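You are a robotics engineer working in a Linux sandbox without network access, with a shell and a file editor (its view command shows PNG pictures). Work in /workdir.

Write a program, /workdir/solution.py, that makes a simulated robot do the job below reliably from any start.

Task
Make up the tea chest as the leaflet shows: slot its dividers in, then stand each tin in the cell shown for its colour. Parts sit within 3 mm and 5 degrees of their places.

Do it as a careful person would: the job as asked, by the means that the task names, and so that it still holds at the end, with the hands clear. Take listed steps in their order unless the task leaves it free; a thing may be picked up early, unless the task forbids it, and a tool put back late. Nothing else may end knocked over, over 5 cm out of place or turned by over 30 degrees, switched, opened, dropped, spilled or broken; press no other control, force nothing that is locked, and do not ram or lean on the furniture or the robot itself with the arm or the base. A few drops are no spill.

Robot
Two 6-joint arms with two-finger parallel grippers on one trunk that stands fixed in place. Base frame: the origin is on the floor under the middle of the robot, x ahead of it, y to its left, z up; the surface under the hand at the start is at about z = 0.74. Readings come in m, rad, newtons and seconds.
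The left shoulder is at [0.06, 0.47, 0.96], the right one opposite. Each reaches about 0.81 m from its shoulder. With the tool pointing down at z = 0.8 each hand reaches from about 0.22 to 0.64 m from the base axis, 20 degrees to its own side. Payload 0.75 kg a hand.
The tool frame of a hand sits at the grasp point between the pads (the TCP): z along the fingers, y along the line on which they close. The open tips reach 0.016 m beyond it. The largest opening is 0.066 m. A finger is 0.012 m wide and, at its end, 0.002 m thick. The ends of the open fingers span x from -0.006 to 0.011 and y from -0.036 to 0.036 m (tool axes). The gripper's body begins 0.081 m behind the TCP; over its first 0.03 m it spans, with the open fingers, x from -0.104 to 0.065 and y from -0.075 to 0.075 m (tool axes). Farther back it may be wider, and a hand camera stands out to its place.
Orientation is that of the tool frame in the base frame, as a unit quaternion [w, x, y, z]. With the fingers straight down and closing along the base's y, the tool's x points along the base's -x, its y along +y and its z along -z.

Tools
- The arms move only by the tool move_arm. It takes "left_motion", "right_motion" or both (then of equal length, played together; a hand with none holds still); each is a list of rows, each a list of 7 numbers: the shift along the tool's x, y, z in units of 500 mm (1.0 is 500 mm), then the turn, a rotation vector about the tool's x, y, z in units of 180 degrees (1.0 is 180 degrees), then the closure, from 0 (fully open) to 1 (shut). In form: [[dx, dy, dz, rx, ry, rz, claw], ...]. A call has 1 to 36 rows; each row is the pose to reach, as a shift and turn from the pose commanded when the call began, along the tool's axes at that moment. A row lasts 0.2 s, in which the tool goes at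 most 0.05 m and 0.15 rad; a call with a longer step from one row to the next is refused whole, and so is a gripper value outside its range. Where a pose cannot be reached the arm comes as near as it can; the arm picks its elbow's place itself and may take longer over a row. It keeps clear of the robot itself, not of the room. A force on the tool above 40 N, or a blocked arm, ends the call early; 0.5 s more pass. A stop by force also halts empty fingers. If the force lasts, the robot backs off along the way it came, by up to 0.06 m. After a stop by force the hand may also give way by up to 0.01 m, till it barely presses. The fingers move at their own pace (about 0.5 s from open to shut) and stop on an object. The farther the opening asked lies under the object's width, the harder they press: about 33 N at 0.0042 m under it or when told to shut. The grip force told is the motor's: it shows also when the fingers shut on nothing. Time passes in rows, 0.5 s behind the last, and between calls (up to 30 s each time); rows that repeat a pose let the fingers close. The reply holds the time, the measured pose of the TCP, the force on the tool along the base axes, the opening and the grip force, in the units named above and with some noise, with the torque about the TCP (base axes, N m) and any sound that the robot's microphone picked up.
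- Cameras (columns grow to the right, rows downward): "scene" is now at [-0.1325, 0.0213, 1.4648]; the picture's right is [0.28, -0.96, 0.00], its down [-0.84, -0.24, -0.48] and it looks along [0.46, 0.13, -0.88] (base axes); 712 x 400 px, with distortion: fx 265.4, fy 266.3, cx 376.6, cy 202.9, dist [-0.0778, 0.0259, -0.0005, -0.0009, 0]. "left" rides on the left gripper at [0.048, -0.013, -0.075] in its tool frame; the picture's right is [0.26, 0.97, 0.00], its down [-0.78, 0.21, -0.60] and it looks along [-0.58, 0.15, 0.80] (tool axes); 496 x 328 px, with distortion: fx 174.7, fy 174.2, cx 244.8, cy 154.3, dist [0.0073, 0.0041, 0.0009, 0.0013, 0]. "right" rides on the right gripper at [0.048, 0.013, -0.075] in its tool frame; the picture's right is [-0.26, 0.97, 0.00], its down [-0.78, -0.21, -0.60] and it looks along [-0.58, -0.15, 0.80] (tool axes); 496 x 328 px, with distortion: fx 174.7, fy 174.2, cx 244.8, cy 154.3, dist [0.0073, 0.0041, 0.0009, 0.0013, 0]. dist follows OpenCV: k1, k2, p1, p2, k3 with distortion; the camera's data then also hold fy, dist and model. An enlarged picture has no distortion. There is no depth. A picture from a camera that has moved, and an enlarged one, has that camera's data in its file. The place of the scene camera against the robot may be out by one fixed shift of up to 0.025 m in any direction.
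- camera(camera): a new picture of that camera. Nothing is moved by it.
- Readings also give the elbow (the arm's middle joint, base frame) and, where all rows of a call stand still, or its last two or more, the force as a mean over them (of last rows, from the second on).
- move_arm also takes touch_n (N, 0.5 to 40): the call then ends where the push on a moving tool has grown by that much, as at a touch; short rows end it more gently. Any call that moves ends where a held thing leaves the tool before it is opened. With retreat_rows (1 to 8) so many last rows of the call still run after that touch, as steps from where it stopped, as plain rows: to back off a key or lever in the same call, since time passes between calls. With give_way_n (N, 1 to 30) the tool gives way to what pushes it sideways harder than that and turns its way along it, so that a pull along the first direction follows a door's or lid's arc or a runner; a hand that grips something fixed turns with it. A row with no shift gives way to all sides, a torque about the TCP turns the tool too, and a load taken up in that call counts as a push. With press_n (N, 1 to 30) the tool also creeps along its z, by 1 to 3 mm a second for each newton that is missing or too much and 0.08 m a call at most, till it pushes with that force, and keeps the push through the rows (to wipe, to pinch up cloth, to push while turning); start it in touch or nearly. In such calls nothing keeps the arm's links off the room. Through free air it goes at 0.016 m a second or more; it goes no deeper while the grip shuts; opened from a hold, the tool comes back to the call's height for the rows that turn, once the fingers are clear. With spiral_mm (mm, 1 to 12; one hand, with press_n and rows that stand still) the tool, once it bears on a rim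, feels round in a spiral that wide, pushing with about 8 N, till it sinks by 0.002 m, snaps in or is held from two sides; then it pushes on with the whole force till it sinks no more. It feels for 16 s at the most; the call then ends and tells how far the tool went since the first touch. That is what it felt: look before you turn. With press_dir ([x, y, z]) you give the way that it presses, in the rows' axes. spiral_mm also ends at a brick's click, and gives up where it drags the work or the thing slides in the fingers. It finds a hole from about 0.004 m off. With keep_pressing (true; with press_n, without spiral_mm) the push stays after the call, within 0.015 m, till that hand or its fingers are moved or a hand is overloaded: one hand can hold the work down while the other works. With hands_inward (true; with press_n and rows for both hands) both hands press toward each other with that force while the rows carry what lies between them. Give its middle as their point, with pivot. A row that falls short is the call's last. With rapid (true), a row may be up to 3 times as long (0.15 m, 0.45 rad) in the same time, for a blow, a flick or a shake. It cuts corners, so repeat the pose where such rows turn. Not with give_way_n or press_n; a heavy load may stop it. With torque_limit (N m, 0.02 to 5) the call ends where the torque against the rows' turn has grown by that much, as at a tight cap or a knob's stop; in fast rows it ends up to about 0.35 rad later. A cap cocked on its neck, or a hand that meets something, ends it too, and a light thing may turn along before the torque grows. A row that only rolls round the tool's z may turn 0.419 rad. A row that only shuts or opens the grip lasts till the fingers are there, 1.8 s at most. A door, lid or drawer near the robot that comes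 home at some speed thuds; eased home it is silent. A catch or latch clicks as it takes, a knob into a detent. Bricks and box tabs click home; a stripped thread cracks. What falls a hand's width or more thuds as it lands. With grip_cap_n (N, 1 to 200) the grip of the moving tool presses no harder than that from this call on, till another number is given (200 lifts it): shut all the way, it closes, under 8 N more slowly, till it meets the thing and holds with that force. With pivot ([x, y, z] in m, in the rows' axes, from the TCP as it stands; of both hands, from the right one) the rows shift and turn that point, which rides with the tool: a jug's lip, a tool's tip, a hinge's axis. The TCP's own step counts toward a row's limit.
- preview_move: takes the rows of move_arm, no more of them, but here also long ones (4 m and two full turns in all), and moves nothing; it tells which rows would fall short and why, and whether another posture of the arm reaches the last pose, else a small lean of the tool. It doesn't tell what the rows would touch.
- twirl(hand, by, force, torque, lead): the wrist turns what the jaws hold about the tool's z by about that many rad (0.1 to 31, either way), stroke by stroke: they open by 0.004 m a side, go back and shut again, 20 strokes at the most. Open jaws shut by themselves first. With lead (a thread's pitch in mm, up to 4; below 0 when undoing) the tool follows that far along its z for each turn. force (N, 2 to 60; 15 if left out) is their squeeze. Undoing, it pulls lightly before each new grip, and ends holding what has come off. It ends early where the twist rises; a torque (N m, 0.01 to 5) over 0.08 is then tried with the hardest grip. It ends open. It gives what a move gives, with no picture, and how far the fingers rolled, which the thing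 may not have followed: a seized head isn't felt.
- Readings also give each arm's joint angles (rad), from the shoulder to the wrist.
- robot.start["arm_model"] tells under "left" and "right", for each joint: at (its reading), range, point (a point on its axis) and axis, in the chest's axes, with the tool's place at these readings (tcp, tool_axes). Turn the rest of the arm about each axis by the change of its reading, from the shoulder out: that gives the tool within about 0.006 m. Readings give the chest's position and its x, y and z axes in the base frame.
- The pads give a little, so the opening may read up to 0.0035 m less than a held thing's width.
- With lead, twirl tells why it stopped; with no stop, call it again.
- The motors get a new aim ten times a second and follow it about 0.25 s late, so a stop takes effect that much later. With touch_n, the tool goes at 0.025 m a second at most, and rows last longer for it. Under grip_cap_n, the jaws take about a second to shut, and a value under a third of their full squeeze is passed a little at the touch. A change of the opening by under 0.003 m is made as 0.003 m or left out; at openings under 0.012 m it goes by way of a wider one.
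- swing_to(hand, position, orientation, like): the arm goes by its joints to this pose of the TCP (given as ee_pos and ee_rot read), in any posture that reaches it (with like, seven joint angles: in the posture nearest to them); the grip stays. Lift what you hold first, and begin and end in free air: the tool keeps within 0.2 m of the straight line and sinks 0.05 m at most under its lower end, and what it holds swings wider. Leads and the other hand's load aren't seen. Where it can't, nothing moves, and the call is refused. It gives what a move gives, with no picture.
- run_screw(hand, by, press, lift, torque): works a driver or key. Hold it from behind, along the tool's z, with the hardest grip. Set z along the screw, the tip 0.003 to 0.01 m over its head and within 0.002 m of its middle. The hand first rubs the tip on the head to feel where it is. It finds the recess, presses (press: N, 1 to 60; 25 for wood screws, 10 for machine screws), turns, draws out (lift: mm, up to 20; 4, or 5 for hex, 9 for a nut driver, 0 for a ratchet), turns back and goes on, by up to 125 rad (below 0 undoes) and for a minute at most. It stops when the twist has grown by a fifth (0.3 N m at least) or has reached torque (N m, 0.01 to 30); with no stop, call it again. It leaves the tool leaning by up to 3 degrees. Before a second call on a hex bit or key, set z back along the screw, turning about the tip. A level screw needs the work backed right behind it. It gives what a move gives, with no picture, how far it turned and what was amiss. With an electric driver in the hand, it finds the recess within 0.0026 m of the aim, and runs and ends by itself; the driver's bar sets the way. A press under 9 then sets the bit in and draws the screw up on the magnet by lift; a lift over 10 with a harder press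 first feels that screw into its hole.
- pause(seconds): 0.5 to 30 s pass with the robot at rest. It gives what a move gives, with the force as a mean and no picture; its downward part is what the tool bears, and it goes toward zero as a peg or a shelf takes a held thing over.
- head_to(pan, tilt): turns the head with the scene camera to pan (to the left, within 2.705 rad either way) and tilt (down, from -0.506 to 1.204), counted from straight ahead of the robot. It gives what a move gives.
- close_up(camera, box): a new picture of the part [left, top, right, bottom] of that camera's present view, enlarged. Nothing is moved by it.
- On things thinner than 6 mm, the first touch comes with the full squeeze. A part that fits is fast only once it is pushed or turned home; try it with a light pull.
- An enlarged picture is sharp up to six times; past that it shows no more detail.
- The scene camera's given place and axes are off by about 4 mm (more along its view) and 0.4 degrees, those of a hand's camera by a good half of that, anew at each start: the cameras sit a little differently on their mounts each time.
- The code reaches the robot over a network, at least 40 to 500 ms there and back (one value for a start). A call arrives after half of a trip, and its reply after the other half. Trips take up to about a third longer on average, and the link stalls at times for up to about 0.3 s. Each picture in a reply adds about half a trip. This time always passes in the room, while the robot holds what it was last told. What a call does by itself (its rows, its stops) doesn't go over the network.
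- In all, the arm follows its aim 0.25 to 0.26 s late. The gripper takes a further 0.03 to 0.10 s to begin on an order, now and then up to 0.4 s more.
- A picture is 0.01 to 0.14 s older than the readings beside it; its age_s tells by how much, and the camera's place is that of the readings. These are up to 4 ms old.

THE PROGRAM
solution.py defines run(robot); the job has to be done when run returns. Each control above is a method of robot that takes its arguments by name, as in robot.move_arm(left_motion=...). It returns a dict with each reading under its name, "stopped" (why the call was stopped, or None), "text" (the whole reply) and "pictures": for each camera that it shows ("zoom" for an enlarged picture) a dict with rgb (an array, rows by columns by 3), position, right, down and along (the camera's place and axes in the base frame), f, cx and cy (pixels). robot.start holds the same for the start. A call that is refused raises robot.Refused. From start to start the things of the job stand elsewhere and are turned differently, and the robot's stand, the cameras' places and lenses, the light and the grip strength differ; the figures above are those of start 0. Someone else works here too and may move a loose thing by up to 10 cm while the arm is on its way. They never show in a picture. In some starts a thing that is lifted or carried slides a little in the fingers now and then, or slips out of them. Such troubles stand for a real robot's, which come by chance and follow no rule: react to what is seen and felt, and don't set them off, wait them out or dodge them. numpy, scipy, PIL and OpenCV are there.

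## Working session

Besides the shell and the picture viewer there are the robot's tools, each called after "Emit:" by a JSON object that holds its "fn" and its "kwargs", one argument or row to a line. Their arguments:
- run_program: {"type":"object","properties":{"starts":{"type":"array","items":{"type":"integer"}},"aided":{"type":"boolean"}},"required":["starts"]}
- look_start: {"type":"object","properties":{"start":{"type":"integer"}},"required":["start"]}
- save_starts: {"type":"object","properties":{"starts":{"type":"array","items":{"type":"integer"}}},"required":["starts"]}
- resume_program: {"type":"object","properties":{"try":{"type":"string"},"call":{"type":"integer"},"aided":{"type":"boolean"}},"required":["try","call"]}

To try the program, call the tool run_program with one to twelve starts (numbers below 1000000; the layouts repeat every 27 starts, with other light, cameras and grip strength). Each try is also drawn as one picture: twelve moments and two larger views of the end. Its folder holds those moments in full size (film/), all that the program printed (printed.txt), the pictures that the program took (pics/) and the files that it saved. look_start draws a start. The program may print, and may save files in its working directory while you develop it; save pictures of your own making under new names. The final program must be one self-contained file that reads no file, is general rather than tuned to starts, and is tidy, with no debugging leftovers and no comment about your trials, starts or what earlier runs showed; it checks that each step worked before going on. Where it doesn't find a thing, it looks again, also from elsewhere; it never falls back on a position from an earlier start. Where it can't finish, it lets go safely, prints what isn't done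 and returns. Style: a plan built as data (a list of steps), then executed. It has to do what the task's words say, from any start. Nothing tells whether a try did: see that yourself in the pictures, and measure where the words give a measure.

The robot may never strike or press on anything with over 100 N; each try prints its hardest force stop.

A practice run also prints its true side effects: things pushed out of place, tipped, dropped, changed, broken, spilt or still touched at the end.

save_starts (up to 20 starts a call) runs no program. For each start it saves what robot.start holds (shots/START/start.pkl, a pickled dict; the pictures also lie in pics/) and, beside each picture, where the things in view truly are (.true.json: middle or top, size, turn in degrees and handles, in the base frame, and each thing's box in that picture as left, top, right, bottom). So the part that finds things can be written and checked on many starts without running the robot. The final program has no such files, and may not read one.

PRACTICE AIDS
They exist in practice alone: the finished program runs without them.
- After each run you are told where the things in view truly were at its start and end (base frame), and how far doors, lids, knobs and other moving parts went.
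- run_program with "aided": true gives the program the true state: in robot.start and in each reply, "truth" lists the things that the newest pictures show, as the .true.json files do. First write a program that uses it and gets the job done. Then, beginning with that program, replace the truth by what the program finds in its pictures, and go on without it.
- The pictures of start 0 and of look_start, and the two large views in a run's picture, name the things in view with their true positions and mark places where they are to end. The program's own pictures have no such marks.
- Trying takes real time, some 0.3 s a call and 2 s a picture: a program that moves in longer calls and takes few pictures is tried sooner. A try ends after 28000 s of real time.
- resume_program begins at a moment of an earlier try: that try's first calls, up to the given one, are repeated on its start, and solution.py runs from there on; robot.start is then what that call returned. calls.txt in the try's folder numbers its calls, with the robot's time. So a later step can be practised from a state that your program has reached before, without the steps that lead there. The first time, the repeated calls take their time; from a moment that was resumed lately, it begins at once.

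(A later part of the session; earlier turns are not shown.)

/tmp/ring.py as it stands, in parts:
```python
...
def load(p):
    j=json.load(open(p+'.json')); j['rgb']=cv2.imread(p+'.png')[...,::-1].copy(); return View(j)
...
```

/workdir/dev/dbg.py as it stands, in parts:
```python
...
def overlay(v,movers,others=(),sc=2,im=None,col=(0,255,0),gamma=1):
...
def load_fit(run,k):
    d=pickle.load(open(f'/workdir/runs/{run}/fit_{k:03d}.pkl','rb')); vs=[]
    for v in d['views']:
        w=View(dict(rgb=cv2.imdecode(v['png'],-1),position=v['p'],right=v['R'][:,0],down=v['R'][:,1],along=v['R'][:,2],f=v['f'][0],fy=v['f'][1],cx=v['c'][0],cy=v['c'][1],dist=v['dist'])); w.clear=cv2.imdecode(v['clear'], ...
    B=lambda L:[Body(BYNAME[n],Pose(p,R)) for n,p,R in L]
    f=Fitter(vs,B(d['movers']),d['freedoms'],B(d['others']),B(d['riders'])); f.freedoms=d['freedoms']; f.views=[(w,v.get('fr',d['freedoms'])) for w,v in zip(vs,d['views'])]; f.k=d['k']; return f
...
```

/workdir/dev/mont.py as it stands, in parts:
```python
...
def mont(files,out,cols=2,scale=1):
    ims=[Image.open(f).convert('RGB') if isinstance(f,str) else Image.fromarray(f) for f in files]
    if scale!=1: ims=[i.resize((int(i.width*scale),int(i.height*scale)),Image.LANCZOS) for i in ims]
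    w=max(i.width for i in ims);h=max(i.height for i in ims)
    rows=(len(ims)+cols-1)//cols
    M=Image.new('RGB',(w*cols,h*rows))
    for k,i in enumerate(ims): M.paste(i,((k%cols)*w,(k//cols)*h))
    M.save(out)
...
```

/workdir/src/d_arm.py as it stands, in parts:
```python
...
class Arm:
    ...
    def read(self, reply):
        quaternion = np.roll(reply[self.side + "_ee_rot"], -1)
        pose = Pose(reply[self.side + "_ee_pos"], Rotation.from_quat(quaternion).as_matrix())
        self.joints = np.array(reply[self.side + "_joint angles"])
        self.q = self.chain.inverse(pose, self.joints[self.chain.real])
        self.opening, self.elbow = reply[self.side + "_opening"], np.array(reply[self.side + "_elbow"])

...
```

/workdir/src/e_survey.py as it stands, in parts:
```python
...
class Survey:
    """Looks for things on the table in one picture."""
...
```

```bash
cd /workdir; cat src/d_arm.py
```

```text
# ---------------------------------------------------------------- arms

class Chain:
    """The six joints of one arm."""

    def __init__(self, model, trunk):
        self.real = real = [i for i, axis in enumerate(model["axis"]) if np.linalg.norm(axis) > 0.5]
        self.home, self.limits = np.array(model["at"])[real], np.array(model["range"])[real]
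        self.points = trunk(np.array(model["point"])[real])
        self.axes = unit(np.array(model["axis"])[real]) @ trunk.R.T
        self.tool = trunk @ Pose(model["tcp"], Rotation.from_matrix(np.transpose(model["tool_axes"])).as_matrix())
        self.shoulder = self.points[1]
        self.wrist = self.tool.inv()(self.points[4])

    def forward(self, q):
        """The tool's pose and its Jacobian."""
        R, t = np.eye(3), np.zeros(3)
        points, axes = np.empty((6, 3)), np.empty((6, 3))
        for i in range(6):
            points[i], axes[i] = R @ self.points[i] + t, R @ self.axes[i]
            step = turn(axes[i] * (q[i] - self.home[i]))
            R, t = step @ R, step @ (t - points[i]) + points[i]
        tool = Pose(t, R) @ self.tool
        return tool, np.vstack([np.cross(axes, tool.p - points).T, axes.T])

    def inverse(self, goal, near=None):
        """Joint angles for a pose, found from those given or from the start's posture."""
        q = self.guess(goal) if near is None else np.array(near, float)
        for _ in range(25):
            tool, jacobian = self.forward(q)
            miss = np.r_[goal.p - tool.p, turn_vector(goal.R @ tool.R.T)]
            if np.abs(miss).max() < 2e-6:
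                break
            step = np.linalg.solve(jacobian.T @ jacobian + 1e-7 * np.eye(6), jacobian.T @ miss)
            q += step * min(1.0, 0.4 / np.abs(step).max())
        if near is None:
            q[5] = wrap(q[5])
        return q

    def guess(self, goal):
        q = self.home.copy()
        here, there = self.points[4] - self.shoulder, goal(self.wrist) - self.shoulder
        q[0] += wrap(np.arctan2(there[1], there[0]) - np.arctan2(here[1], here[0])) * self.axes[0, 2]
        rest = self.forward(q)[0].R.T @ goal.R
        q[5] += np.arctan2(rest[1, 0] - rest[0, 1], rest[0, 0] + rest[1, 1]) * (self.axes[5] @ self.tool.R[:, 2])
        return q

    def stretch(self, goal):
        return np.linalg.norm(goal(self.wrist) - self.shoulder)


def finger_outline(opening):
    """Points on the fingertips' outline as their own camera sees it, and points just inside them."""
    edge, inner = [], []
    for side in (-1, 1):
        tip, root = finger_sections(opening, side)[:2]
        for a, b, count in ((tip[3], root[3], 14), (tip[0], root[0], 14), (tip[0], tip[2], 3)):
            points = np.linspace(a, b, count + 2)[1:-1]
            edge.append(np.stack([points, points + MM * unit(b - a)], 1))
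            inner += [(tip.mean(0) + root.mean(0)) / 2] * count
    return np.vstack(edge), np.array(inner)


MOUNTS = {"left": Pose((0.0477, -0.0127, -0.0747), turn((-0.54377, -0.41822, 1.26341))),
          "right": Pose((0.0477, 0.0127, -0.0747), turn((-0.44843, -0.58231, 1.75917)))}
EASY_REACH, FULL_REACH = 0.592, 0.602

# How far a joint's command has to lead it, in rad: a fixed part, and a part per metre of the tool's lever on it.
SAG = np.array([[0, 3, -5, 0, 0, 0], [0, 45, 17, 40, 35, 0]]) * 0.001
FRICTION = np.array([[5, 2.5, 6, 3, 2, 5.5], [0, 22, 10, 0, 0, 0]]) * 0.001


def reach_cost(stretch):
    return (np.maximum(stretch - 0.5, 0) / 0.06) ** 2 + (np.maximum(stretch - 0.56, 0) / 0.018) ** 2


class Arm:
    """One arm with its hand and camera. Poses are true ones: the readings' errors are taken out."""

    def __init__(self, robot, side):
        self.robot, self.side = robot, side
        trunk = Pose(robot.start["chest position"], np.transpose(robot.start["chest axes"]))
        self.chain = Chain(robot.start["arm_model"][side], trunk)
        self.rest = Pose(self.chain.shoulder + [0.19, np.copysign(0.08, self.chain.shoulder[1]), 0.12], hand_axes(0))
        self.mount, self.offsets = MOUNTS[side], np.zeros(6)
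        self.aim, self.adrift, self.resting = self.chain.home, True, False
        self.sag, self.friction = SAG[0], FRICTION[0]
        self.claw, self.held, self.hold, self.bias, self.last_view = 0.0, None, None, None, None
        self.read(robot.start)

    @property
    def tool(self):
        return self.chain.forward(self.q + self.offsets)[0]

    def read(self, reply):
        quaternion = np.roll(reply[self.side + "_ee_rot"], -1)
        pose = Pose(reply[self.side + "_ee_pos"], Rotation.from_quat(quaternion).as_matrix())
        self.joints = np.array(reply[self.side + "_joint angles"])
        self.q = self.chain.inverse(pose, self.joints[self.chain.real])
        self.opening, self.elbow = reply[self.side + "_opening"], np.array(reply[self.side + "_elbow"])

    def look(self, points=None):
        """A picture from the hand's camera; with points, an enlarged one of them."""
        if points is None:
            view = self.last_view = View(self.robot.camera(camera=self.side)["pictures"][self.side])
        else:
            box = self.last_view.box((self.last_view.pose @ (self.tool @ self.mount).inv())(points))
            view = View(self.robot.close_up(camera=self.side, box=box)["pictures"]["zoom"])
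        self.q = self.chain.inverse(view.pose @ MOUNTS[self.side].inv(), self.q)
        view.pose = self.tool @ self.mount
        view.blank_fingers(self.tool, self.opening, 0.012)
        return view

    def facing(self, point, heading, slant, distance):
        """The pose in which the camera has a point in clear view, slant counted from straight down."""
        R = hand_axes(heading, slant - 17 * DEG)
        return Pose(point - distance * hand_axes(heading, slant)[:, 2] - R @ self.mount.p, R)

    def find_mount(self, view):
        """Works out where the camera sits from the outline of its own fingers."""
        edge, inner = (self.tool(points) for points in finger_outline(self.opening))
        pixels = view.project(edge)
        normal = unit(pixels[:, 1] - pixels[:, 0])[:, ::-1] * [-1, 1]
        normal *= np.sign(((pixels[:, 0] - view.project(inner)) * normal).sum(1))[:, None]
        grey, best = view.smooth.mean(2), np.zeros(3)
        lattice = np.stack(np.meshgrid(*[np.arange(-10, 11)] * 3), -1).reshape(-1, 3) * [1, 1, 2] @ view.pose.R.T
        for step, probe, full in ((0.7 * MM, 1.5, 40), (0.12 * MM, 0.8, 120)):
            shifts = best + lattice * step
            pixels = view.project(edge[:, 0] - shifts[:, None])
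            rise = view.sample(pixels + probe * normal, grey) - view.sample(pixels - probe * normal, grey)
            best = shifts[np.tanh(rise / full).mean(1).argmax()]
        self.mount = self.mount.shifted(best @ self.tool.R)
        view.pose = self.tool @ self.mount

    def strain(self, goal, margin=1.0):
        """How awkward a pose is for the arm; infinite where it is not in reach with that share of a margin."""
        stretch = self.chain.stretch(goal)
        if not 0.2 < stretch < EASY_REACH + 0.008 * (1 - margin):
            return np.inf
        q = self.chain.inverse(goal)
        spare = np.minimum(q - self.chain.limits[:, 0], self.chain.limits[:, 1] - q)
        if (spare < margin * np.array([0.1, 0.04, 0.1, 0.3, 0.1, 0.3])).any() or q[4] < 0.1 + 0.14 * margin:
            return np.inf
        return reach_cost(stretch) + 0.12 * q[5] ** 2 + 0.5 * q[3] ** 2 + 20 * max(0.5 - q[4], 0) ** 2

    def send(self, aims):
        """Commands the joints through these angles, in as few calls as the rows allow."""
        while aims:
            back, rows = self.chain.forward(self.aim)[0].inv(), []
            for aim in aims[:36]:
                step = back @ self.chain.forward(aim)[0]
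                if rows and np.linalg.norm(turn_vector(step.R)) > 2.6:
                    break
                rows.append([*(step.p / 0.5), *(turn_vector(step.R) / np.pi), self.claw])
            reply = self.robot.move_arm(**{self.side + "_motion": np.array(rows).tolist()})
            self.aim, aims, self.resting = aims[len(rows) - 1], aims[len(rows):], False
            self.read(reply)
            if reply["stopped"] or np.abs(self.aim - self.q).max() > 0.15:
                self.aim, self.adrift = self.q, True
                raise Trouble(f"the {self.side} arm was stopped: {reply['stopped']}")

    def play(self, path, free=True):
        """Takes the joints along a path, each commanded ahead by what its friction holds it back."""
        at, mark, lead, aims = self.q, self.q, self.aim - self.q, []
        way = np.zeros(6)
        for q in path:
            moving = np.abs(q - mark) > 0.0012
            way, mark = np.where(moving, np.sign(q - mark), way), np.where(moving, q, mark)
            lever = self.chain.forward(q)[1][2]
            edge = self.sag + SAG[1] * lever + way * np.maximum(self.friction + FRICTION[1] * np.abs(lever), 0)
            wanted = np.where(moving & (np.abs(lead - edge) > 0.004), edge, lead)
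            if np.abs(wanted - lead).max() > 0.008 and np.abs(q - at).max() < 0.04:
                aims.append(at + wanted)
            at, lead = q, wanted
            aims.append(at + lead)
        self.send(aims)
        if free and not self.adrift:
            surprise = np.abs(way) * np.clip(self.aim - self.q - edge, -0.008, 0.008)
            self.sag, self.friction = self.sag + 0.15 * surprise, self.friction + 0.08 * way * surprise

    def follow(self, *goals, pace=0.012, free=True):
        """Moves the tool in straight lines through the goals."""
        here, q, path = self.tool, self.q + self.offsets, []
        for goal in goals:
            if self.chain.stretch(goal) > FULL_REACH:
                raise Trouble(f"the {self.side} arm is too short for the move")
            far, angle = here.gap(goal)
            count = int(max(far / pace, angle / min(4 * pace, 0.1))) + 1
            for k in range(1, count + 1):
                q = self.chain.inverse(here.towards(goal, k / count), q)
                path.append(q - self.offsets)
            here = goal
        self.play(path, free)

    def within_reach(self, pose):
        """The pose, drawn in toward the shoulder where the arm's length ends."""
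        out = pose(self.chain.wrist) - self.chain.shoulder
        return pose.shifted(-unit(out * [1, 1, 0]) * 1.2 * max(np.linalg.norm(out) - FULL_REACH + 0.002, 0))

    def rise(self, by, pace=0.012, free=True):
        self.follow(self.within_reach(self.tool.shifted(Z * by)), pace=pace, free=free)

    def route(self, goal):
        """Poses along the straight line to a goal, the hand turning the way that the wrist can."""
        start, first, last = self.tool, self.q + self.offsets, self.chain.inverse(goal)
        count = int(max(start.gap(goal)[0] / 0.035, np.abs(last - first)[[0, 3, 4, 5]].sum() / 0.11)) + 1
        way = [Pose(start.p + share * (goal.p - start.p), self.chain.forward(first + share * (last - first))[0].R)
               for share in np.arange(1, count) / count]
        return [self.within_reach(pose) for pose in way] + [goal]

    def travel(self, goal):
        self.follow(*self.route(goal), pace=0.04)

    def grip(self, opening):
        self.claw = 1 - opening / WIDEST
        self.send([self.aim] * 2)

    def check_grip(self):
        """Trouble, and an empty hand, unless the fingers stand as far apart as the held part is thick."""
        if self.held:
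            width = HANDLING[SHAPES[self.held]].width
            if not max(width - 0.005, 0.0015) < self.opening < width + 0.0015:
                name, self.held = self.held, None
                raise Trouble(f"the {name} is not in the fingers")

    def park(self):
        """Takes the arm out of the way, keeping what it holds level and low."""
        if self.resting:
            return
        goal = self.rest
        if self.held:
            out = self.tool(self.chain.wrist) - self.chain.shoulder
            goal = self.tool.turned(Z * -np.arctan2(out[1], out[0]), self.chain.shoulder)
            goal = goal.shifted(X * (0.3 - np.linalg.norm(out[:2])))
        self.travel(goal)
        if self.adrift:
            self.pin(goal)
        self.resting = not self.held

    def pin(self, pose):
        """A swing by the joints to a pose close by, after which it is known again what is commanded."""
        quaternion = np.roll(Rotation.from_matrix(pose.R).as_quat(), 1)
        self.read(self.robot.swing_to(hand=self.side, position=pose.p.tolist(), orientation=quaternion.tolist(),
                                      like=self.joints.tolist()))
        self.aim, self.adrift = self.chain.inverse(pose, self.q), False
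```

```bash
cd /workdir; cat dev/dbg.py; cat dev/mont.py; python dev/mont.py 3 0.6 runs/027_start6/fit_157_0.jpg runs/027_start6/fit_157_1.jpg runs/027_start6/fit_157_2.jpg
```

```text
import sys,glob,pickle,json,os
import numpy as np, cv2
sys.path.insert(0,'/workdir/dev')
from mont import mont
np.set_printoptions(precision=2,suppress=True,linewidth=200)
_src=''.join(open(f).read() for f in sorted(glob.glob('/workdir/src/*.py')))
open('/tmp/_sol.py','w').write(_src)
exec(compile(_src,'/tmp/_sol.py','exec'))
def qpose(r,h):
    q=r[h+'_ee_rot']; return Pose(r[h+'_ee_pos'],Rotation.from_quat([q[1],q[2],q[3],q[0]]).as_matrix())
def overlay(v,movers,others=(),sc=2,im=None,col=(0,255,0),gamma=1):
    if im is None:
        im=(255*(cv2.resize(v.rgb,None,fx=sc,fy=sc,interpolation=cv2.INTER_CUBIC)/255)**gamma).astype(np.uint8)
        cs,_=cv2.findContours(cv2.resize(v.clear,None,fx=sc,fy=sc,interpolation=cv2.INTER_NEAREST),cv2.RETR_LIST,cv2.CHAIN_APPROX_NONE)
        cv2.drawContours(im,cs,-1,(255,0,255),1)
    if len(movers):
        for u in visible_edges(v,movers,others,3.0)[1]:
            cv2.circle(im,(int(((u[0]+.5)*sc-.5)*8),int(((u[1]+.5)*sc-.5)*8)),6,col,-1,cv2.LINE_AA,3)
    return im

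def truth_bodies(truth):
    out={}
    k=0
    for t in truth:
        n=t['name'];c=t['centre'];y=t['yaw']*DEG
        if 'chest' in n: out['chest']=Body(CHEST,on_table(*c[:2],y))
        elif 'stand' in n: out['stand']=Body(STAND,on_table(*c[:2],y))
        elif 'long' in n: out['long']=Body(LONG,on_table(*c[:2],y,c[2]-.76))
        elif 'short' in n: out[f'short{k}']=Body(SHORT,on_table(*c[:2],y,c[2]-.76));k+=1
        elif 'tin' in n and n.split()[0] in TINS: out[n.split()[0]]=Body(TINS[n.split()[0]],on_table(*c[:2]))
    return out

BYNAME=dict(TINS, chest=CHEST, stand=STAND, long=LONG, short=SHORT, plate=PLATE.shape, leaflet=LEAFLET)
def load_fit(run,k):
    d=pickle.load(open(f'/workdir/runs/{run}/fit_{k:03d}.pkl','rb')); vs=[]
    for v in d['views']:
        w=View(dict(rgb=cv2.imdecode(v['png'],-1),position=v['p'],right=v['R'][:,0],down=v['R'][:,1],along=v['R'][:,2],f=v['f'][0],fy=v['f'][1],cx=v['c'][0],cy=v['c'][1],dist=v['dist'])); w.clear=cv2.imdecode(v['clear'],-1); vs.append(w)
    B=lambda L:[Body(BYNAME[n],Pose(p,R)) for n,p,R in L]
    f=Fitter(vs,B(d['movers']),d['freedoms'],B(d['others']),B(d['riders'])); f.freedoms=d['freedoms']; f.views=[(w,v.get('fr',d['freedoms'])) for w,v in zip(vs,d['views'])]; f.k=d['k']; return f
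def load_pic(p):
    j=json.load(open(p+'.json')); j['rgb']=cv2.imread(p+'.png')[...,::-1].copy(); return View(j)
import sys
from PIL import Image
def mont(files,out,cols=2,scale=1):
    ims=[Image.open(f).convert('RGB') if isinstance(f,str) else Image.fromarray(f) for f in files]
    if scale!=1: ims=[i.resize((int(i.width*scale),int(i.height*scale)),Image.LANCZOS) for i in ims]
    w=max(i.width for i in ims);h=max(i.height for i in ims)
    rows=(len(ims)+cols-1)//cols
    M=Image.new('RGB',(w*cols,h*rows))
    for k,i in enumerate(ims): M.paste(i,((k%cols)*w,(k//cols)*h))
    M.save(out)
if __name__=='__main__':
    mont(sys.argv[3:],'/tmp/m.png',int(sys.argv[1]),float(sys.argv[2]))
```

View /tmp/m.png

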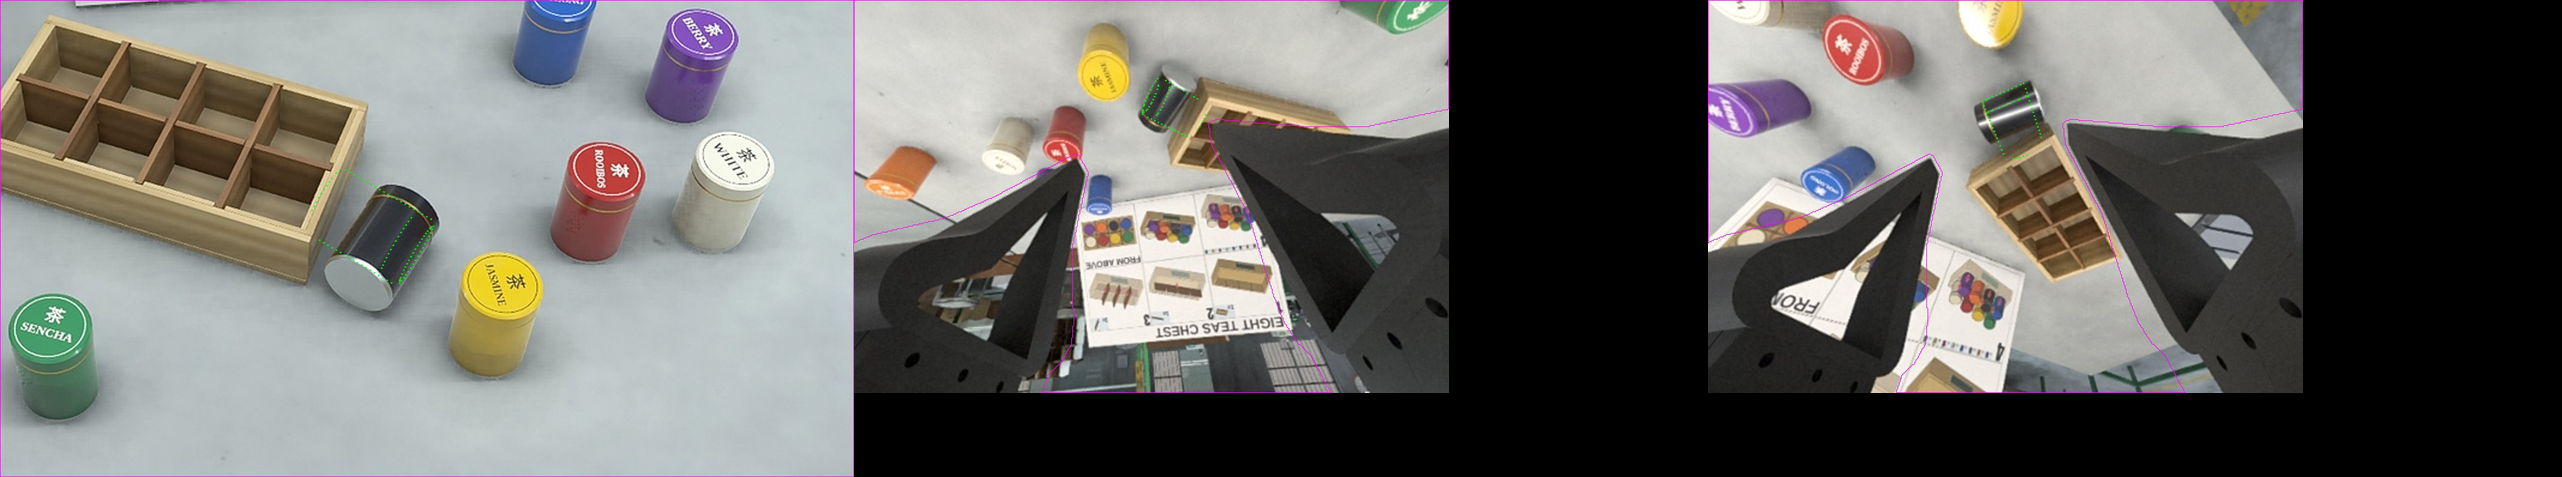

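```bash
cd /workdir; n=$(grep -n "TROUBLE" runs/027_start15/trace.txt | head -1 | cut -d: -f1); sed -n "$((n-75)),$((n+14))p" runs/027_start15/trace.txt | cut -c1-200 | grep -v "^\S* \S*     [lr] n"; grep -E "TROUBLE|STOPPED|SOUND" runs/027_start15/trace.txt | grep -v "not there" | cut -c1-150 | tail -22
```

```text
[536 852s] OBSERVE left 
[538 852s]   fit264 chest v1 sc 0.68 n 880 d [-0.15  0.2   0.45] [-0.19 -0.04 -0.  ]
[538 852s]   fit265 chest v1 sc 0.49 n 221 d [ 0.56 -0.21 -0.14] [-0.02 -0.   -0.11]
[538 852s]   fit266 blue v2 sc 0.70 n 140 d [-0.33 -0.28  0.55] [-0.24  0.07 -0.  ]
[538 852s] hold: pad in part [-1.54  0.07 49.32] lat -0.07 roll,yaw [ 0.24 -0.  ] lean -0.05
[538 852s]    TRUE [0.388, 0.229, 0.784] -3.0 0 mine [390.27 225.47 784.69] rel [ 0.09 -1.44  0.74]
[538 852s] CENTRE left 
[544 861s] centred [-0.24  0.81  0.69]
[544 861s] LET_GO left
[547 865s] CONFIRM left blue tin
[549 866s]   fit267 chest v1 sc 0.63 n 282 d [-0.21 -0.15  0.18] [ 0.06 -0.12 -0.1 ]
[549 866s]   fit268 blue v1 sc 0.74 n 94 d [-1.45  0.05  0.1 ] [ 0.03 -0.03 -0.  ]
[549 866s] PUT_IN black tin
[549 866s] SURVEY
[551 871s]     scan bamboo 0.28 [402. 138.] 78
[551 871s]   fit269 chest v1 sc 0.84 n 203 d [-2.73 -0.51  1.24] [-0.01  0.02  0.17]
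[552 871s]   fit270 chest v1 sc 0.76 n 954 d [ 0.4  -0.2   0.18] [ 0.31 -0.22 -0.03]
[553 871s]     scan ink 0.78 [660.  57.] -90
[553 871s]     scan black 0.5 [ 627. -228.] 0
[553 871s]     scan orange 0.72 [489. -69.] 0
[553 871s]     scan slate 0.68 [504. 339.] -86
[553 871s]    errs {'chest': (5,), 'black': (11,), 'orange': (7,)}
[553 871s]    mine chest [401.79 140.44 740.  ] -101.9 {'leaflet': [660, 57, 740], 'black tin': [627, -228, 740], 'orange tin': [489, -69, 740], 'stand': [504, 339, 740]}
[553 871s] LOCATE black tin
[554 871s]   fit271 black v1 sc 0.78 n 168 d [ 5.72 -2.39 -0.85] [ 0.01 -0.11  0.  ]
[554 871s] TAKE black tin right cost 6.5 lean 29 grip [ 6.  0. 49.]
[556 883s]   fit272 black v1 sc 0.66 n 139 d [2.65 2.43 1.53] [ 0.02 -0.08 -0.  ]
[559 885s]   fit273 black v1 sc 0.66 n 156 d [-0.06 -0.26  0.11] [-0.   -0.03  0.  ]
[559 885s] CLOSE_ON right black tin  
[562 890s] LIFT right 
[563 892s] CHECK_HOLD right
[565 892s]   fit274 black v2 sc 0.62 n 194 d [1.9  0.16 0.37] [ 0.35 -0.12  0.11]
[565 892s] hold: pad in part [ 5.55  0.13 49.42] lat -0.13 roll,yaw [-0.36 -0.08] lean -29.3
[565 892s]    TRUE [0.638, -0.222, 0.794] 150.0 1 mine [ 636.63 -228.05  794.52] rel None
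[566 894s] SET_DOWN right 
[567 898s] CHECK_HOLD right
[569 898s]   fit275 black v2 sc 0.61 n 169 d [-0.43  0.39  0.35] [0.5  0.13 0.15]
[569 898s] hold: pad in part [ 5.87  0.02 49.08] lat -0.02 roll,yaw [-0.51 -0.11] lean -29.43
[569 898s]    TRUE [0.253, 0.061, 0.868] -164.0 1 mine [253.32  59.43 868.98] rel None
[570 901s] RELEASE_AT right 
[571 903s] LET_GO right
[574 908s] SURVEY
[576 914s]     scan bamboo 0.28 [402. 138.] 78
[576 914s]   fit276 chest v1 sc 0.85 n 203 d [-2.85 -0.43  1.1 ] [-0.    0.01  0.19]
[577 914s]   fit277 chest v1 sc 0.76 n 954 d [ 0.5  -0.28  0.34] [ 0.31 -0.21 -0.05]
[578 914s]     scan ink 0.78 [666.  57.] -92
[578 914s]     scan black 0.46 [225.  51.] 0
[578 914s]     scan orange 0.72 [489. -69.] 0
[578 914s]     scan slate 0.66 [504. 339.] -86
[578 914s]    errs {'chest': (5,), 'orange': (7,), 'black': (32,)}
[578 914s]    mine chest [401.8  140.44 740.  ] -101.9 {'leaflet': [666, 57, 740], 'orange tin': [489, -69, 740], 'stand': [504, 339, 740], 'black tin': [225, 51, 740]}
[578 914s] LOCATE black tin
[579 914s]   fit278 black v1 sc 0.12 n 144 d [-2.4   5.01 -0.05] [-0.01 -0.   -0.  ]
[579 914s] REVIEW black tin
[579 914s] TROUBLE the black tin is not in its cell
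[579 914s] SEARCH black tin
[580 914s] EXAMINE black tin 
[586 927s]   fit279 black v3 sc 0.26 n 286 d [-1.26  3.68 -6.36] [-0.27 -0.23 -0.  ]
[586 927s]   fit280 black v3 sc 0.31 n 271 d [-0.42 -4.26  4.65] [-0.8  -1.74  0.18]
[586 927s]   fit281 black v3 sc 0.20 n 275 d [ 4.86 -1.02 -3.15] [-1.11 -6.6  -0.01]
[586 927s]   fit282 black v3 sc 0.25 n 248 d [4.67 1.83 4.85] [ 1.07 -1.79  0.04]
[586 927s]   fit283 black v3 sc 0.22 n 233 d [11.32 -0.22 -3.92] [  0.06 -12.68  -0.03]
[586 927s]   fit284 black v3 sc 0.20 n 271 d [1.39 2.19 1.28] [ 3.48 -5.13 -0.16]
[586 927s] TROUBLE the black tin is not there
[586 927s] EXAMINE black tin 
[1329 2857s] TROUBLE the black tin is not in its cell
[1439 3159s] TROUBLE no arm has a clear way to bring the black tin to its place
[1445 3170s] TROUBLE the black tin is not in its cell
[1555 3474s] TROUBLE no arm has a clear way to bring the black tin to its place
[1561 3485s] TROUBLE the black tin is not in its cell
[1697 3866s] TROUBLE the black tin is nowhere in view
[1703 3876s] TROUBLE the black tin is not in its cell
[1840 4265s] TROUBLE the black tin is nowhere in view
[1846 4275s] TROUBLE the black tin is not in its cell
[1956 4574s] TROUBLE no arm has a clear way to bring the black tin to its place
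[1961 4586s] TROUBLE the black tin is not in its cell
[1965 4586s] TROUBLE the black tin is not in its cell
[2101 4963s] TROUBLE the black tin is nowhere in view
[2107 4973s] TROUBLE the black tin is not in its cell
[2243 5357s] TROUBLE the black tin is nowhere in view
[2249 5367s] TROUBLE the black tin is not in its cell
[2385 5750s] TROUBLE the black tin is nowhere in view
[2391 5759s] TROUBLE the black tin is not in its cell
[2470 5974s] TROUBLE no arm has a clear way to bring the black tin to its place
[2476 5985s] TROUBLE the black tin is not in its cell
[2613 6365s] TROUBLE the black tin is nowhere in view
[2618 6375s] TROUBLE the black tin is not in its cell
```

View /workdir/runs/027_start15/film.png

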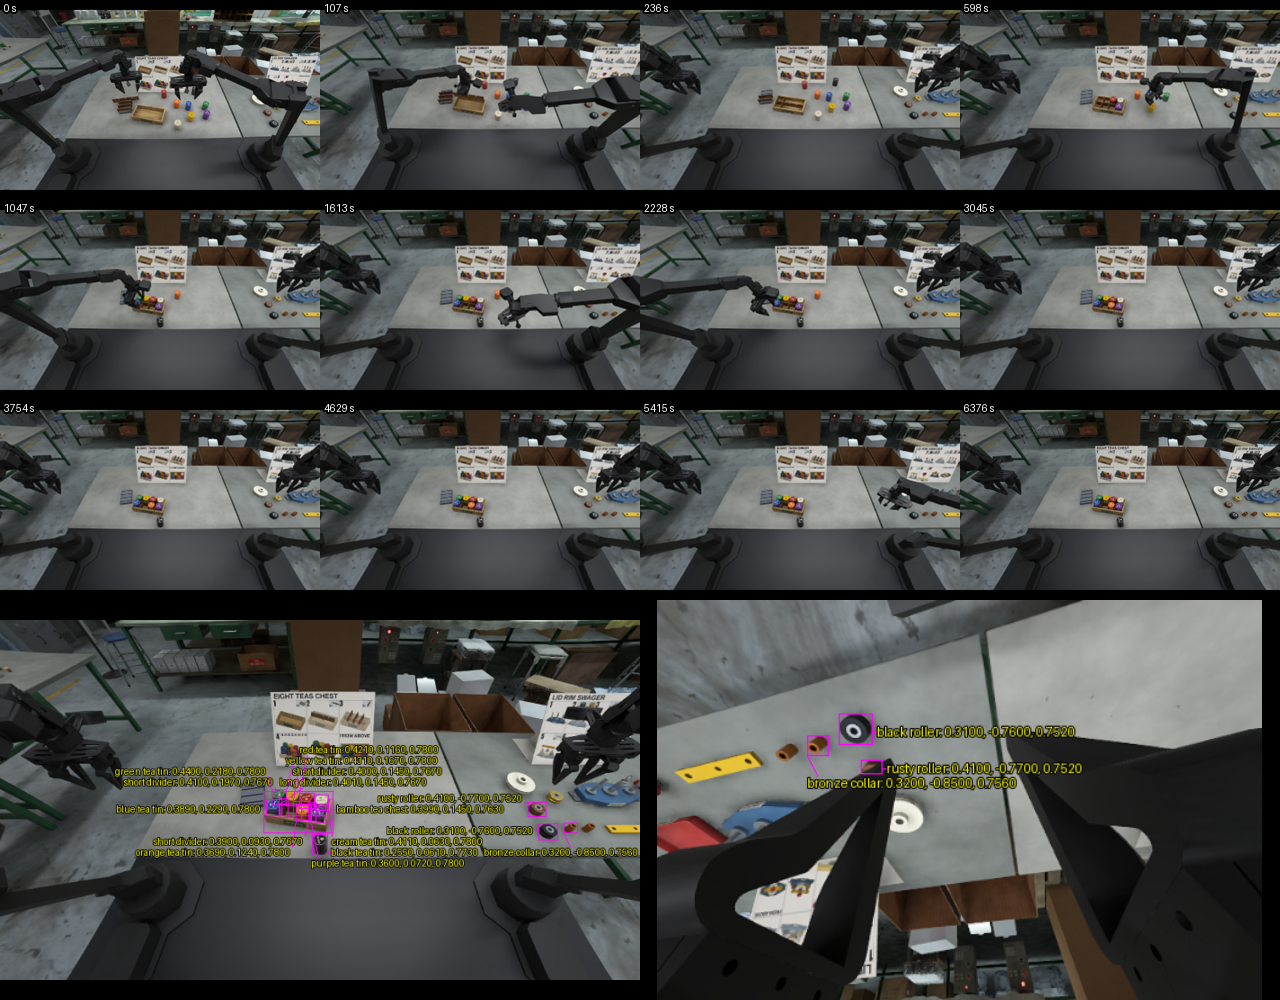

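```bash
cd /workdir; cat > /tmp/a.py <<'E'
exec(open('/workdir/dev/dbg.py').read())
ims=[]
for run,k in (('027_start15',280),('027_start6',157)):
    f=load_fit(run,k)
    for v,_ in f.views:
        s=Survey(v); ov=overlay(v,f.movers,f.others,sc=1)
        sh=(np.dstack([s.shares['black'],s.shares['ink'],s.shares['slate']]).clip(0,1)*255).astype(np.uint8)
        ims.append(cv2.resize(np.vstack([ov,sh]),(560,700)))
mont(ims,'/tmp/m.png',3,1)
E
python /tmp/a.py
```

```text
(no output)
```

View /tmp/m.png

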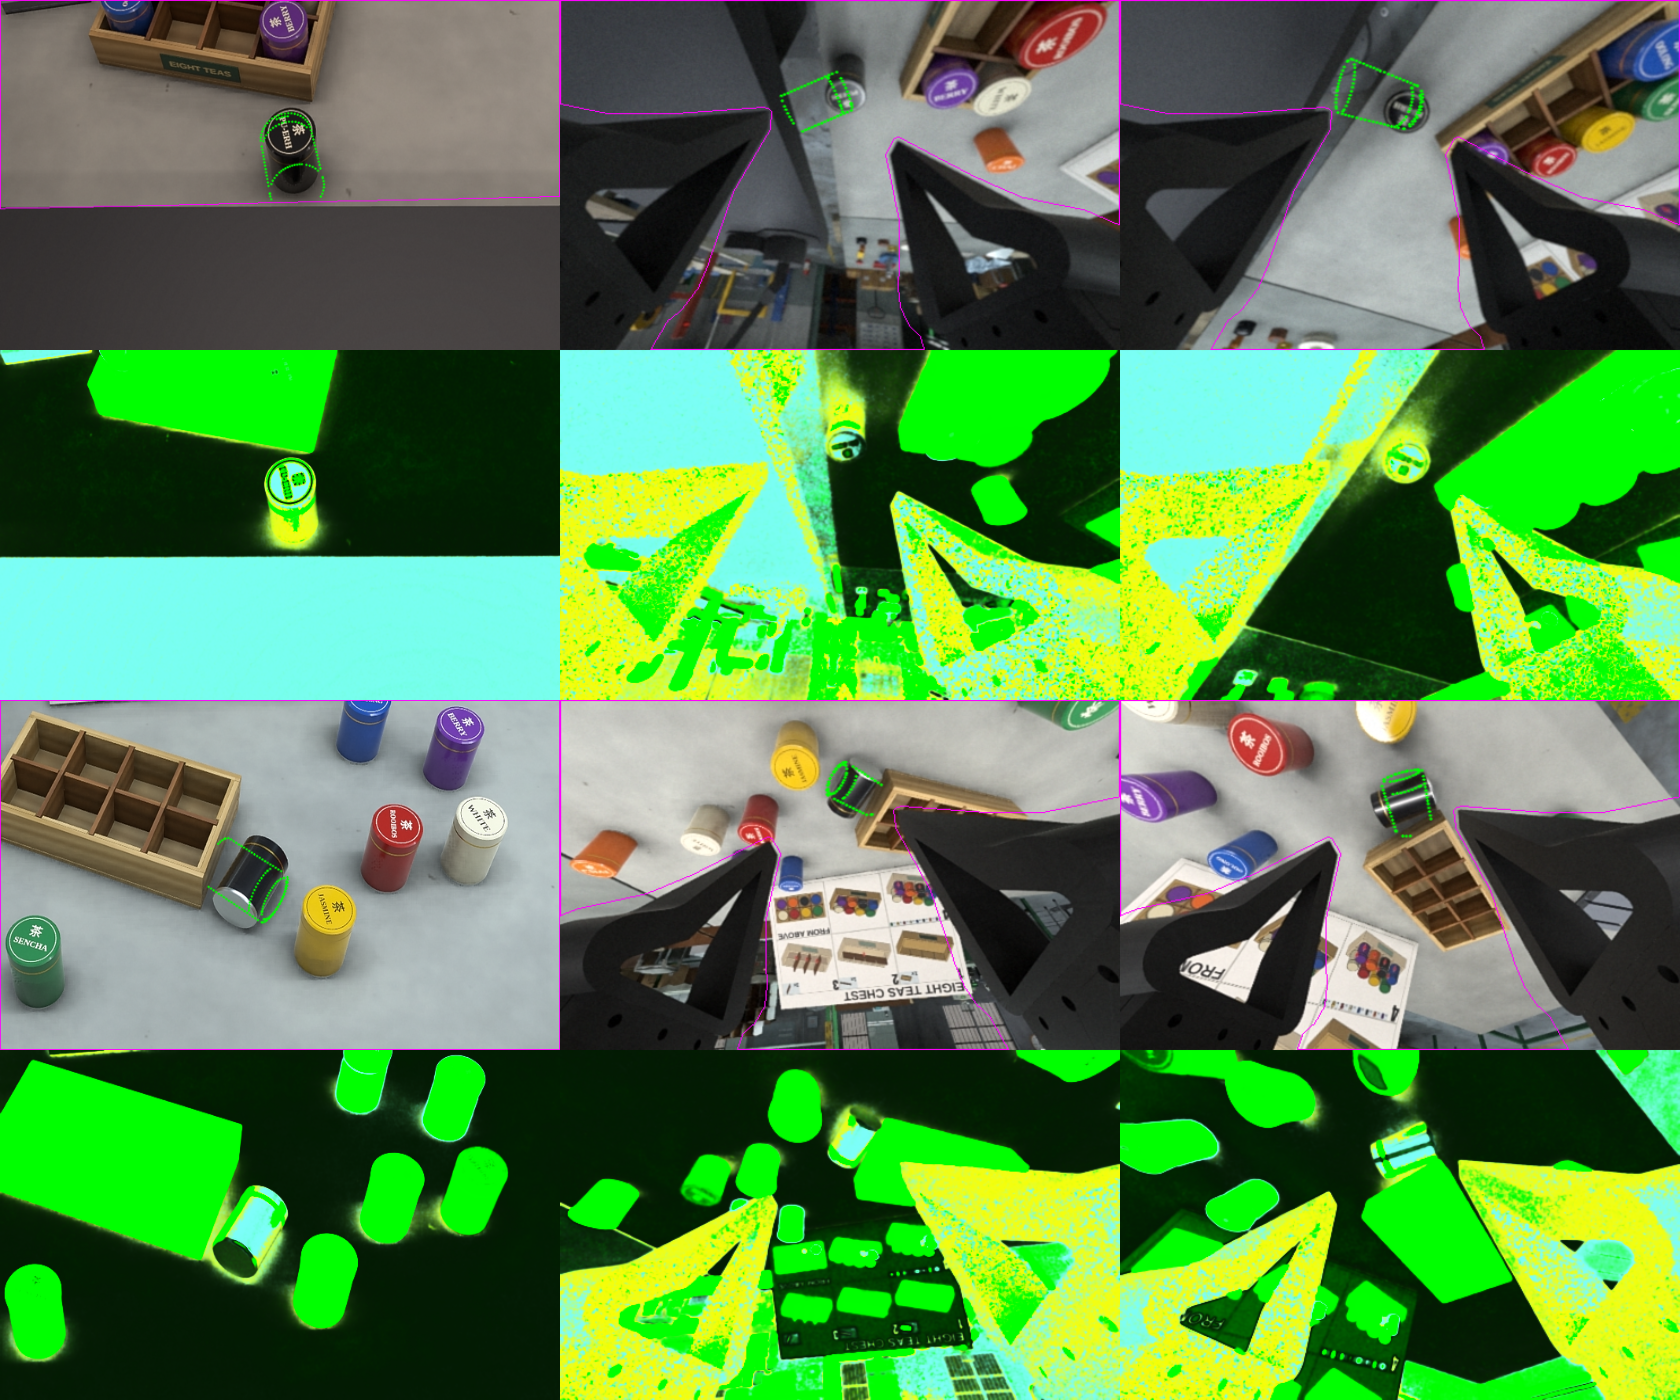

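```bash
cd /workdir
grep -v "^\S* \S*     [lr] n" runs/027_start14/trace.txt | sed -n 1,48p | cut -c1-190; ls runs/027_start14 | grep -v fit_ ; ls runs/027_start14/pics | head -5; ls runs/027_start14/pics | wc -l; df -h /workdir | tail -1; du -sh runs
```

```text
[0 0s] TAKE_BEARINGS
[7 13s]     scan bamboo 0.48 [336. -54.] 90
[7 13s]   fit1 chest v1 sc 0.84 n 282 d [-1.21  7.24 11.39] [-0.03 -0.03  1.17]
[8 13s]   fit2 chest v1 sc 0.74 n 1052 d [-0.53  0.15 -0.2 ] [-0.08 -0.2   0.15]
[10 20s]   fit3 chest v1 sc 0.68 n 272 d [-11.45  21.78  15.38] [6.1  2.73 3.59]
[10 20s] RECONCILE  
[10 20s] miss 0.71
[12 24s]   fit4 chest v1 sc 0.81 n 312 d [-3.77 -1.65 -0.77] [ 0.76 -0.31 -0.21]
[12 24s] RECONCILE  
[12 24s] miss 2.07
[14 28s]   fit5 chest v1 sc 0.77 n 414 d [-2.24 -1.76 -0.01] [ 0.13 -0.17  0.3 ]
[14 28s] RECONCILE  
[14 28s] miss 3.0
[16 34s]   fit6 chest v1 sc 0.75 n 286 d [-1.42  0.45 -2.7 ] [ 0.64 -0.13 -0.03]
[16 34s] RECONCILE  
[16 34s] miss 4.27
[20 49s]   fit7 chest v1 sc 0.73 n 513 d [-15.18   9.56  -0.1 ] [-1.33  2.32  3.36]
[20 49s] RECONCILE  
[20 49s] miss 4.12
[22 54s]   fit8 chest v1 sc 0.80 n 356 d [-2.94 -0.47 -1.84] [-0.46  0.21  0.03]
[22 54s] RECONCILE  
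[22 54s] miss 4.09
[24 59s]   fit9 chest v1 sc 0.80 n 227 d [-0.35 -2.29  0.3 ] [ 0.19 -0.02  0.03]
[24 59s] RECONCILE  
[24 59s] miss 4.08
[26 64s]   fit10 chest v1 sc 0.73 n 298 d [ 0.53 -0.63  0.67] [0.21 0.04 0.02]
[26 64s] RECONCILE  
[26 64s] miss 4.05
[27 70s] RECONCILE  
[27 70s] miss 4.05
[27 70s] TROUBLE the hands' cameras do not agree on where the chest is
[27 70s] RECOVER
[27 70s] TAKE_BEARINGS
[28 70s]     scan bamboo 0.48 [336. -54.] 90
[28 70s]   fit11 chest v1 sc 0.84 n 282 d [-1.22  7.23 11.35] [-0.02 -0.03  1.17]
[29 70s]   fit12 chest v1 sc 0.74 n 1052 d [-0.52  0.16 -0.16] [-0.08 -0.21  0.15]
[31 77s]   fit13 chest v1 sc 0.79 n 239 d [-11.33  10.64  -0.65] [ 1.07 -0.06 -0.29]
[31 77s] RECONCILE  
[31 77s] miss 0.8
[33 82s]   fit14 chest v1 sc 0.79 n 323 d [-1.06 -1.5   1.21] [-0.11 -0.1   0.03]
[33 82s] RECONCILE  
[33 82s] miss 1.24
[35 87s]   fit15 chest v1 sc 0.78 n 409 d [-1.28 -1.13 -0.07] [ 0.05 -0.29  0.15]
[35 87s] RECONCILE  
[35 87s] miss 1.53
[37 92s]   fit16 chest v1 sc 0.76 n 289 d [-0.22 -0.19 -0.82] [-0.36 -0.09  0.19]
[37 92s] RECONCILE  
[37 92s] miss 1.79
calls.txt
film
film.png
log2.pkl
pics
printed.txt
solution.py
trace.txt
000_left.json
000_left.png
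000_right.json
000_right.png
000_scene.json
480
/dev/vda        252G  7.5G   74G  10% /
6.1G	runs
```

```bash
cd /workdir; python - <<'E'
import pickle
log,m=pickle.load(open('runs/027_start6/log2.pkl','rb'))
for n,k,r in log[266:275]:
    for t in r.get('truth') or []:
        if 'black' in t['name']: print(n,t)
import json
s=pickle.load(open('shots/6/start.pkl','rb')); print(s['arm_model']['left']['range'], s['arm_model']['left']['axis'])
E
python dev/precise.py 027 | tail -8; python dev/rel.py 027 | tail -12
```

```text
close_up {'name': 'black tea tin', 'centre': [0.401, -0.087, 0.763], 'size': [0.046, 0.046, 0.066], 'yaw': -122.0, 'tilt': 90, 'foot_top_z': [0.731, 0.796]}
close_up {'name': 'black tea tin', 'centre': [0.401, -0.087, 0.763], 'size': [0.046, 0.046, 0.066], 'yaw': -122.0, 'tilt': 90, 'foot_top_z': [0.731, 0.796]}
close_up {'name': 'black tea tin', 'centre': [0.401, -0.087, 0.763], 'size': [0.046, 0.046, 0.066], 'yaw': -122.0, 'tilt': 90, 'foot_top_z': [0.731, 0.796]}
close_up {'name': 'black tea tin', 'centre': [0.401, -0.087, 0.763], 'size': [0.046, 0.046, 0.066], 'yaw': -122.0, 'tilt': 90, 'foot_top_z': [0.731, 0.796]}
move_arm {'name': 'black tea tin', 'centre': [0.401, -0.087, 0.763], 'size': [0.046, 0.046, 0.066], 'yaw': -122.0, 'tilt': 90, 'foot_top_z': [0.731, 0.796]}
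camera {'name': 'black tea tin', 'centre': [0.401, -0.087, 0.763], 'size': [0.046, 0.046, 0.066], 'yaw': -122.0, 'tilt': 90, 'foot_top_z': [0.731, 0.796]}
move_arm {'name': 'black tea tin', 'centre': [0.401, -0.087, 0.763], 'size': [0.046, 0.046, 0.066], 'yaw': -122.0, 'tilt': 90, 'foot_top_z': [0.731, 0.796]}
camera {'name': 'black tea tin', 'centre': [0.401, -0.087, 0.763], 'size': [0.046, 0.046, 0.066], 'yaw': -122.0, 'tilt': 90, 'foot_top_z': [0.731, 0.796]}
move_arm {'name': 'black tea tin', 'centre': [0.401, -0.087, 0.763], 'size': [0.046, 0.046, 0.066], 'yaw': -122.0, 'tilt': 90, 'foot_top_z': [0.731, 0.796]}
[[-3.05433, 3.05433], [-1.81514, 1.22173], [0.0, 0.0], [0.03491, 3.10669], [-3.05433, 3.05433], [-1.8326, 2.19911], [-3.05433, 3.05433]] [[0.0, 0.0, -1.0], [0.8733, 0.4871, 0.0], [0.0, 0.0, 0.0], [0.8733, 0.4871, 0.0], [-0.4825, 0.865, -0.1375], [0.8733, 0.4871, -0.0003], [0.0116, -0.0201, 0.9997]]
027_start13 bla(-0.6 -0.3) pur(-0.9 -0.5) cre(-0.0 0.5) ora(0.0 -0.1) red(0.4 0.3) yel(-1.0 1.2) blu(0.6 -0.7) gre(0.5 0.2)
027_start14 bla(1.1 0.8) gre(-0.6 -0.3) blu(0.4 1.6) yel(0.3 1.8) red(1.2 1.8) cre(0.8 1.6) ora(1.5 1.2) pur(0.7 1.4)
027_start15 blu(-1.9 0.4) cre(-0.7 -0.1) gre(-0.5 -0.8) ora(-0.6 0.5) pur(-0.3 1.0) red(-1.8 -0.0) yel(-1.2 0.2)
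027_start6 blu(-0.0 -0.9) cre(0.7 -1.3) gre(0.1 -0.6) ora(1.1 -0.3) pur(2.0 1.1) red(-0.3 -2.3) yel(0.2 0.2)
rms [0.92 0.99] radii [1.51 1.53 1.59 1.68 1.76 1.79 1.82 1.92 1.97 2.16 2.29 2.3 ] med 1.1029551115013017
vs truth [-0.05 -0.48] [0.43 0.51]
tin 30 mean [-0.16 -0.52  0.51] rms [0.63 0.89 0.77] max [1.56 1.85 1.49]
div 16 mean [ 0.23 -0.65 -0.03] rms [0.47 0.77 0.31] max [1.24 1.45 0.73]
observes per tin []
hold-plan 0 16 [ 0.08  0.04 -0.76 -0.4 ] [0.87 0.11 0.86 0.6 ] [1.72 0.28 2.57 1.66]
hold-plan 1 53 [-0.94  0.05 -0.7  -0.14] [0.9  0.1  1.1  0.31] [3.34 0.22 4.81 0.94]
```

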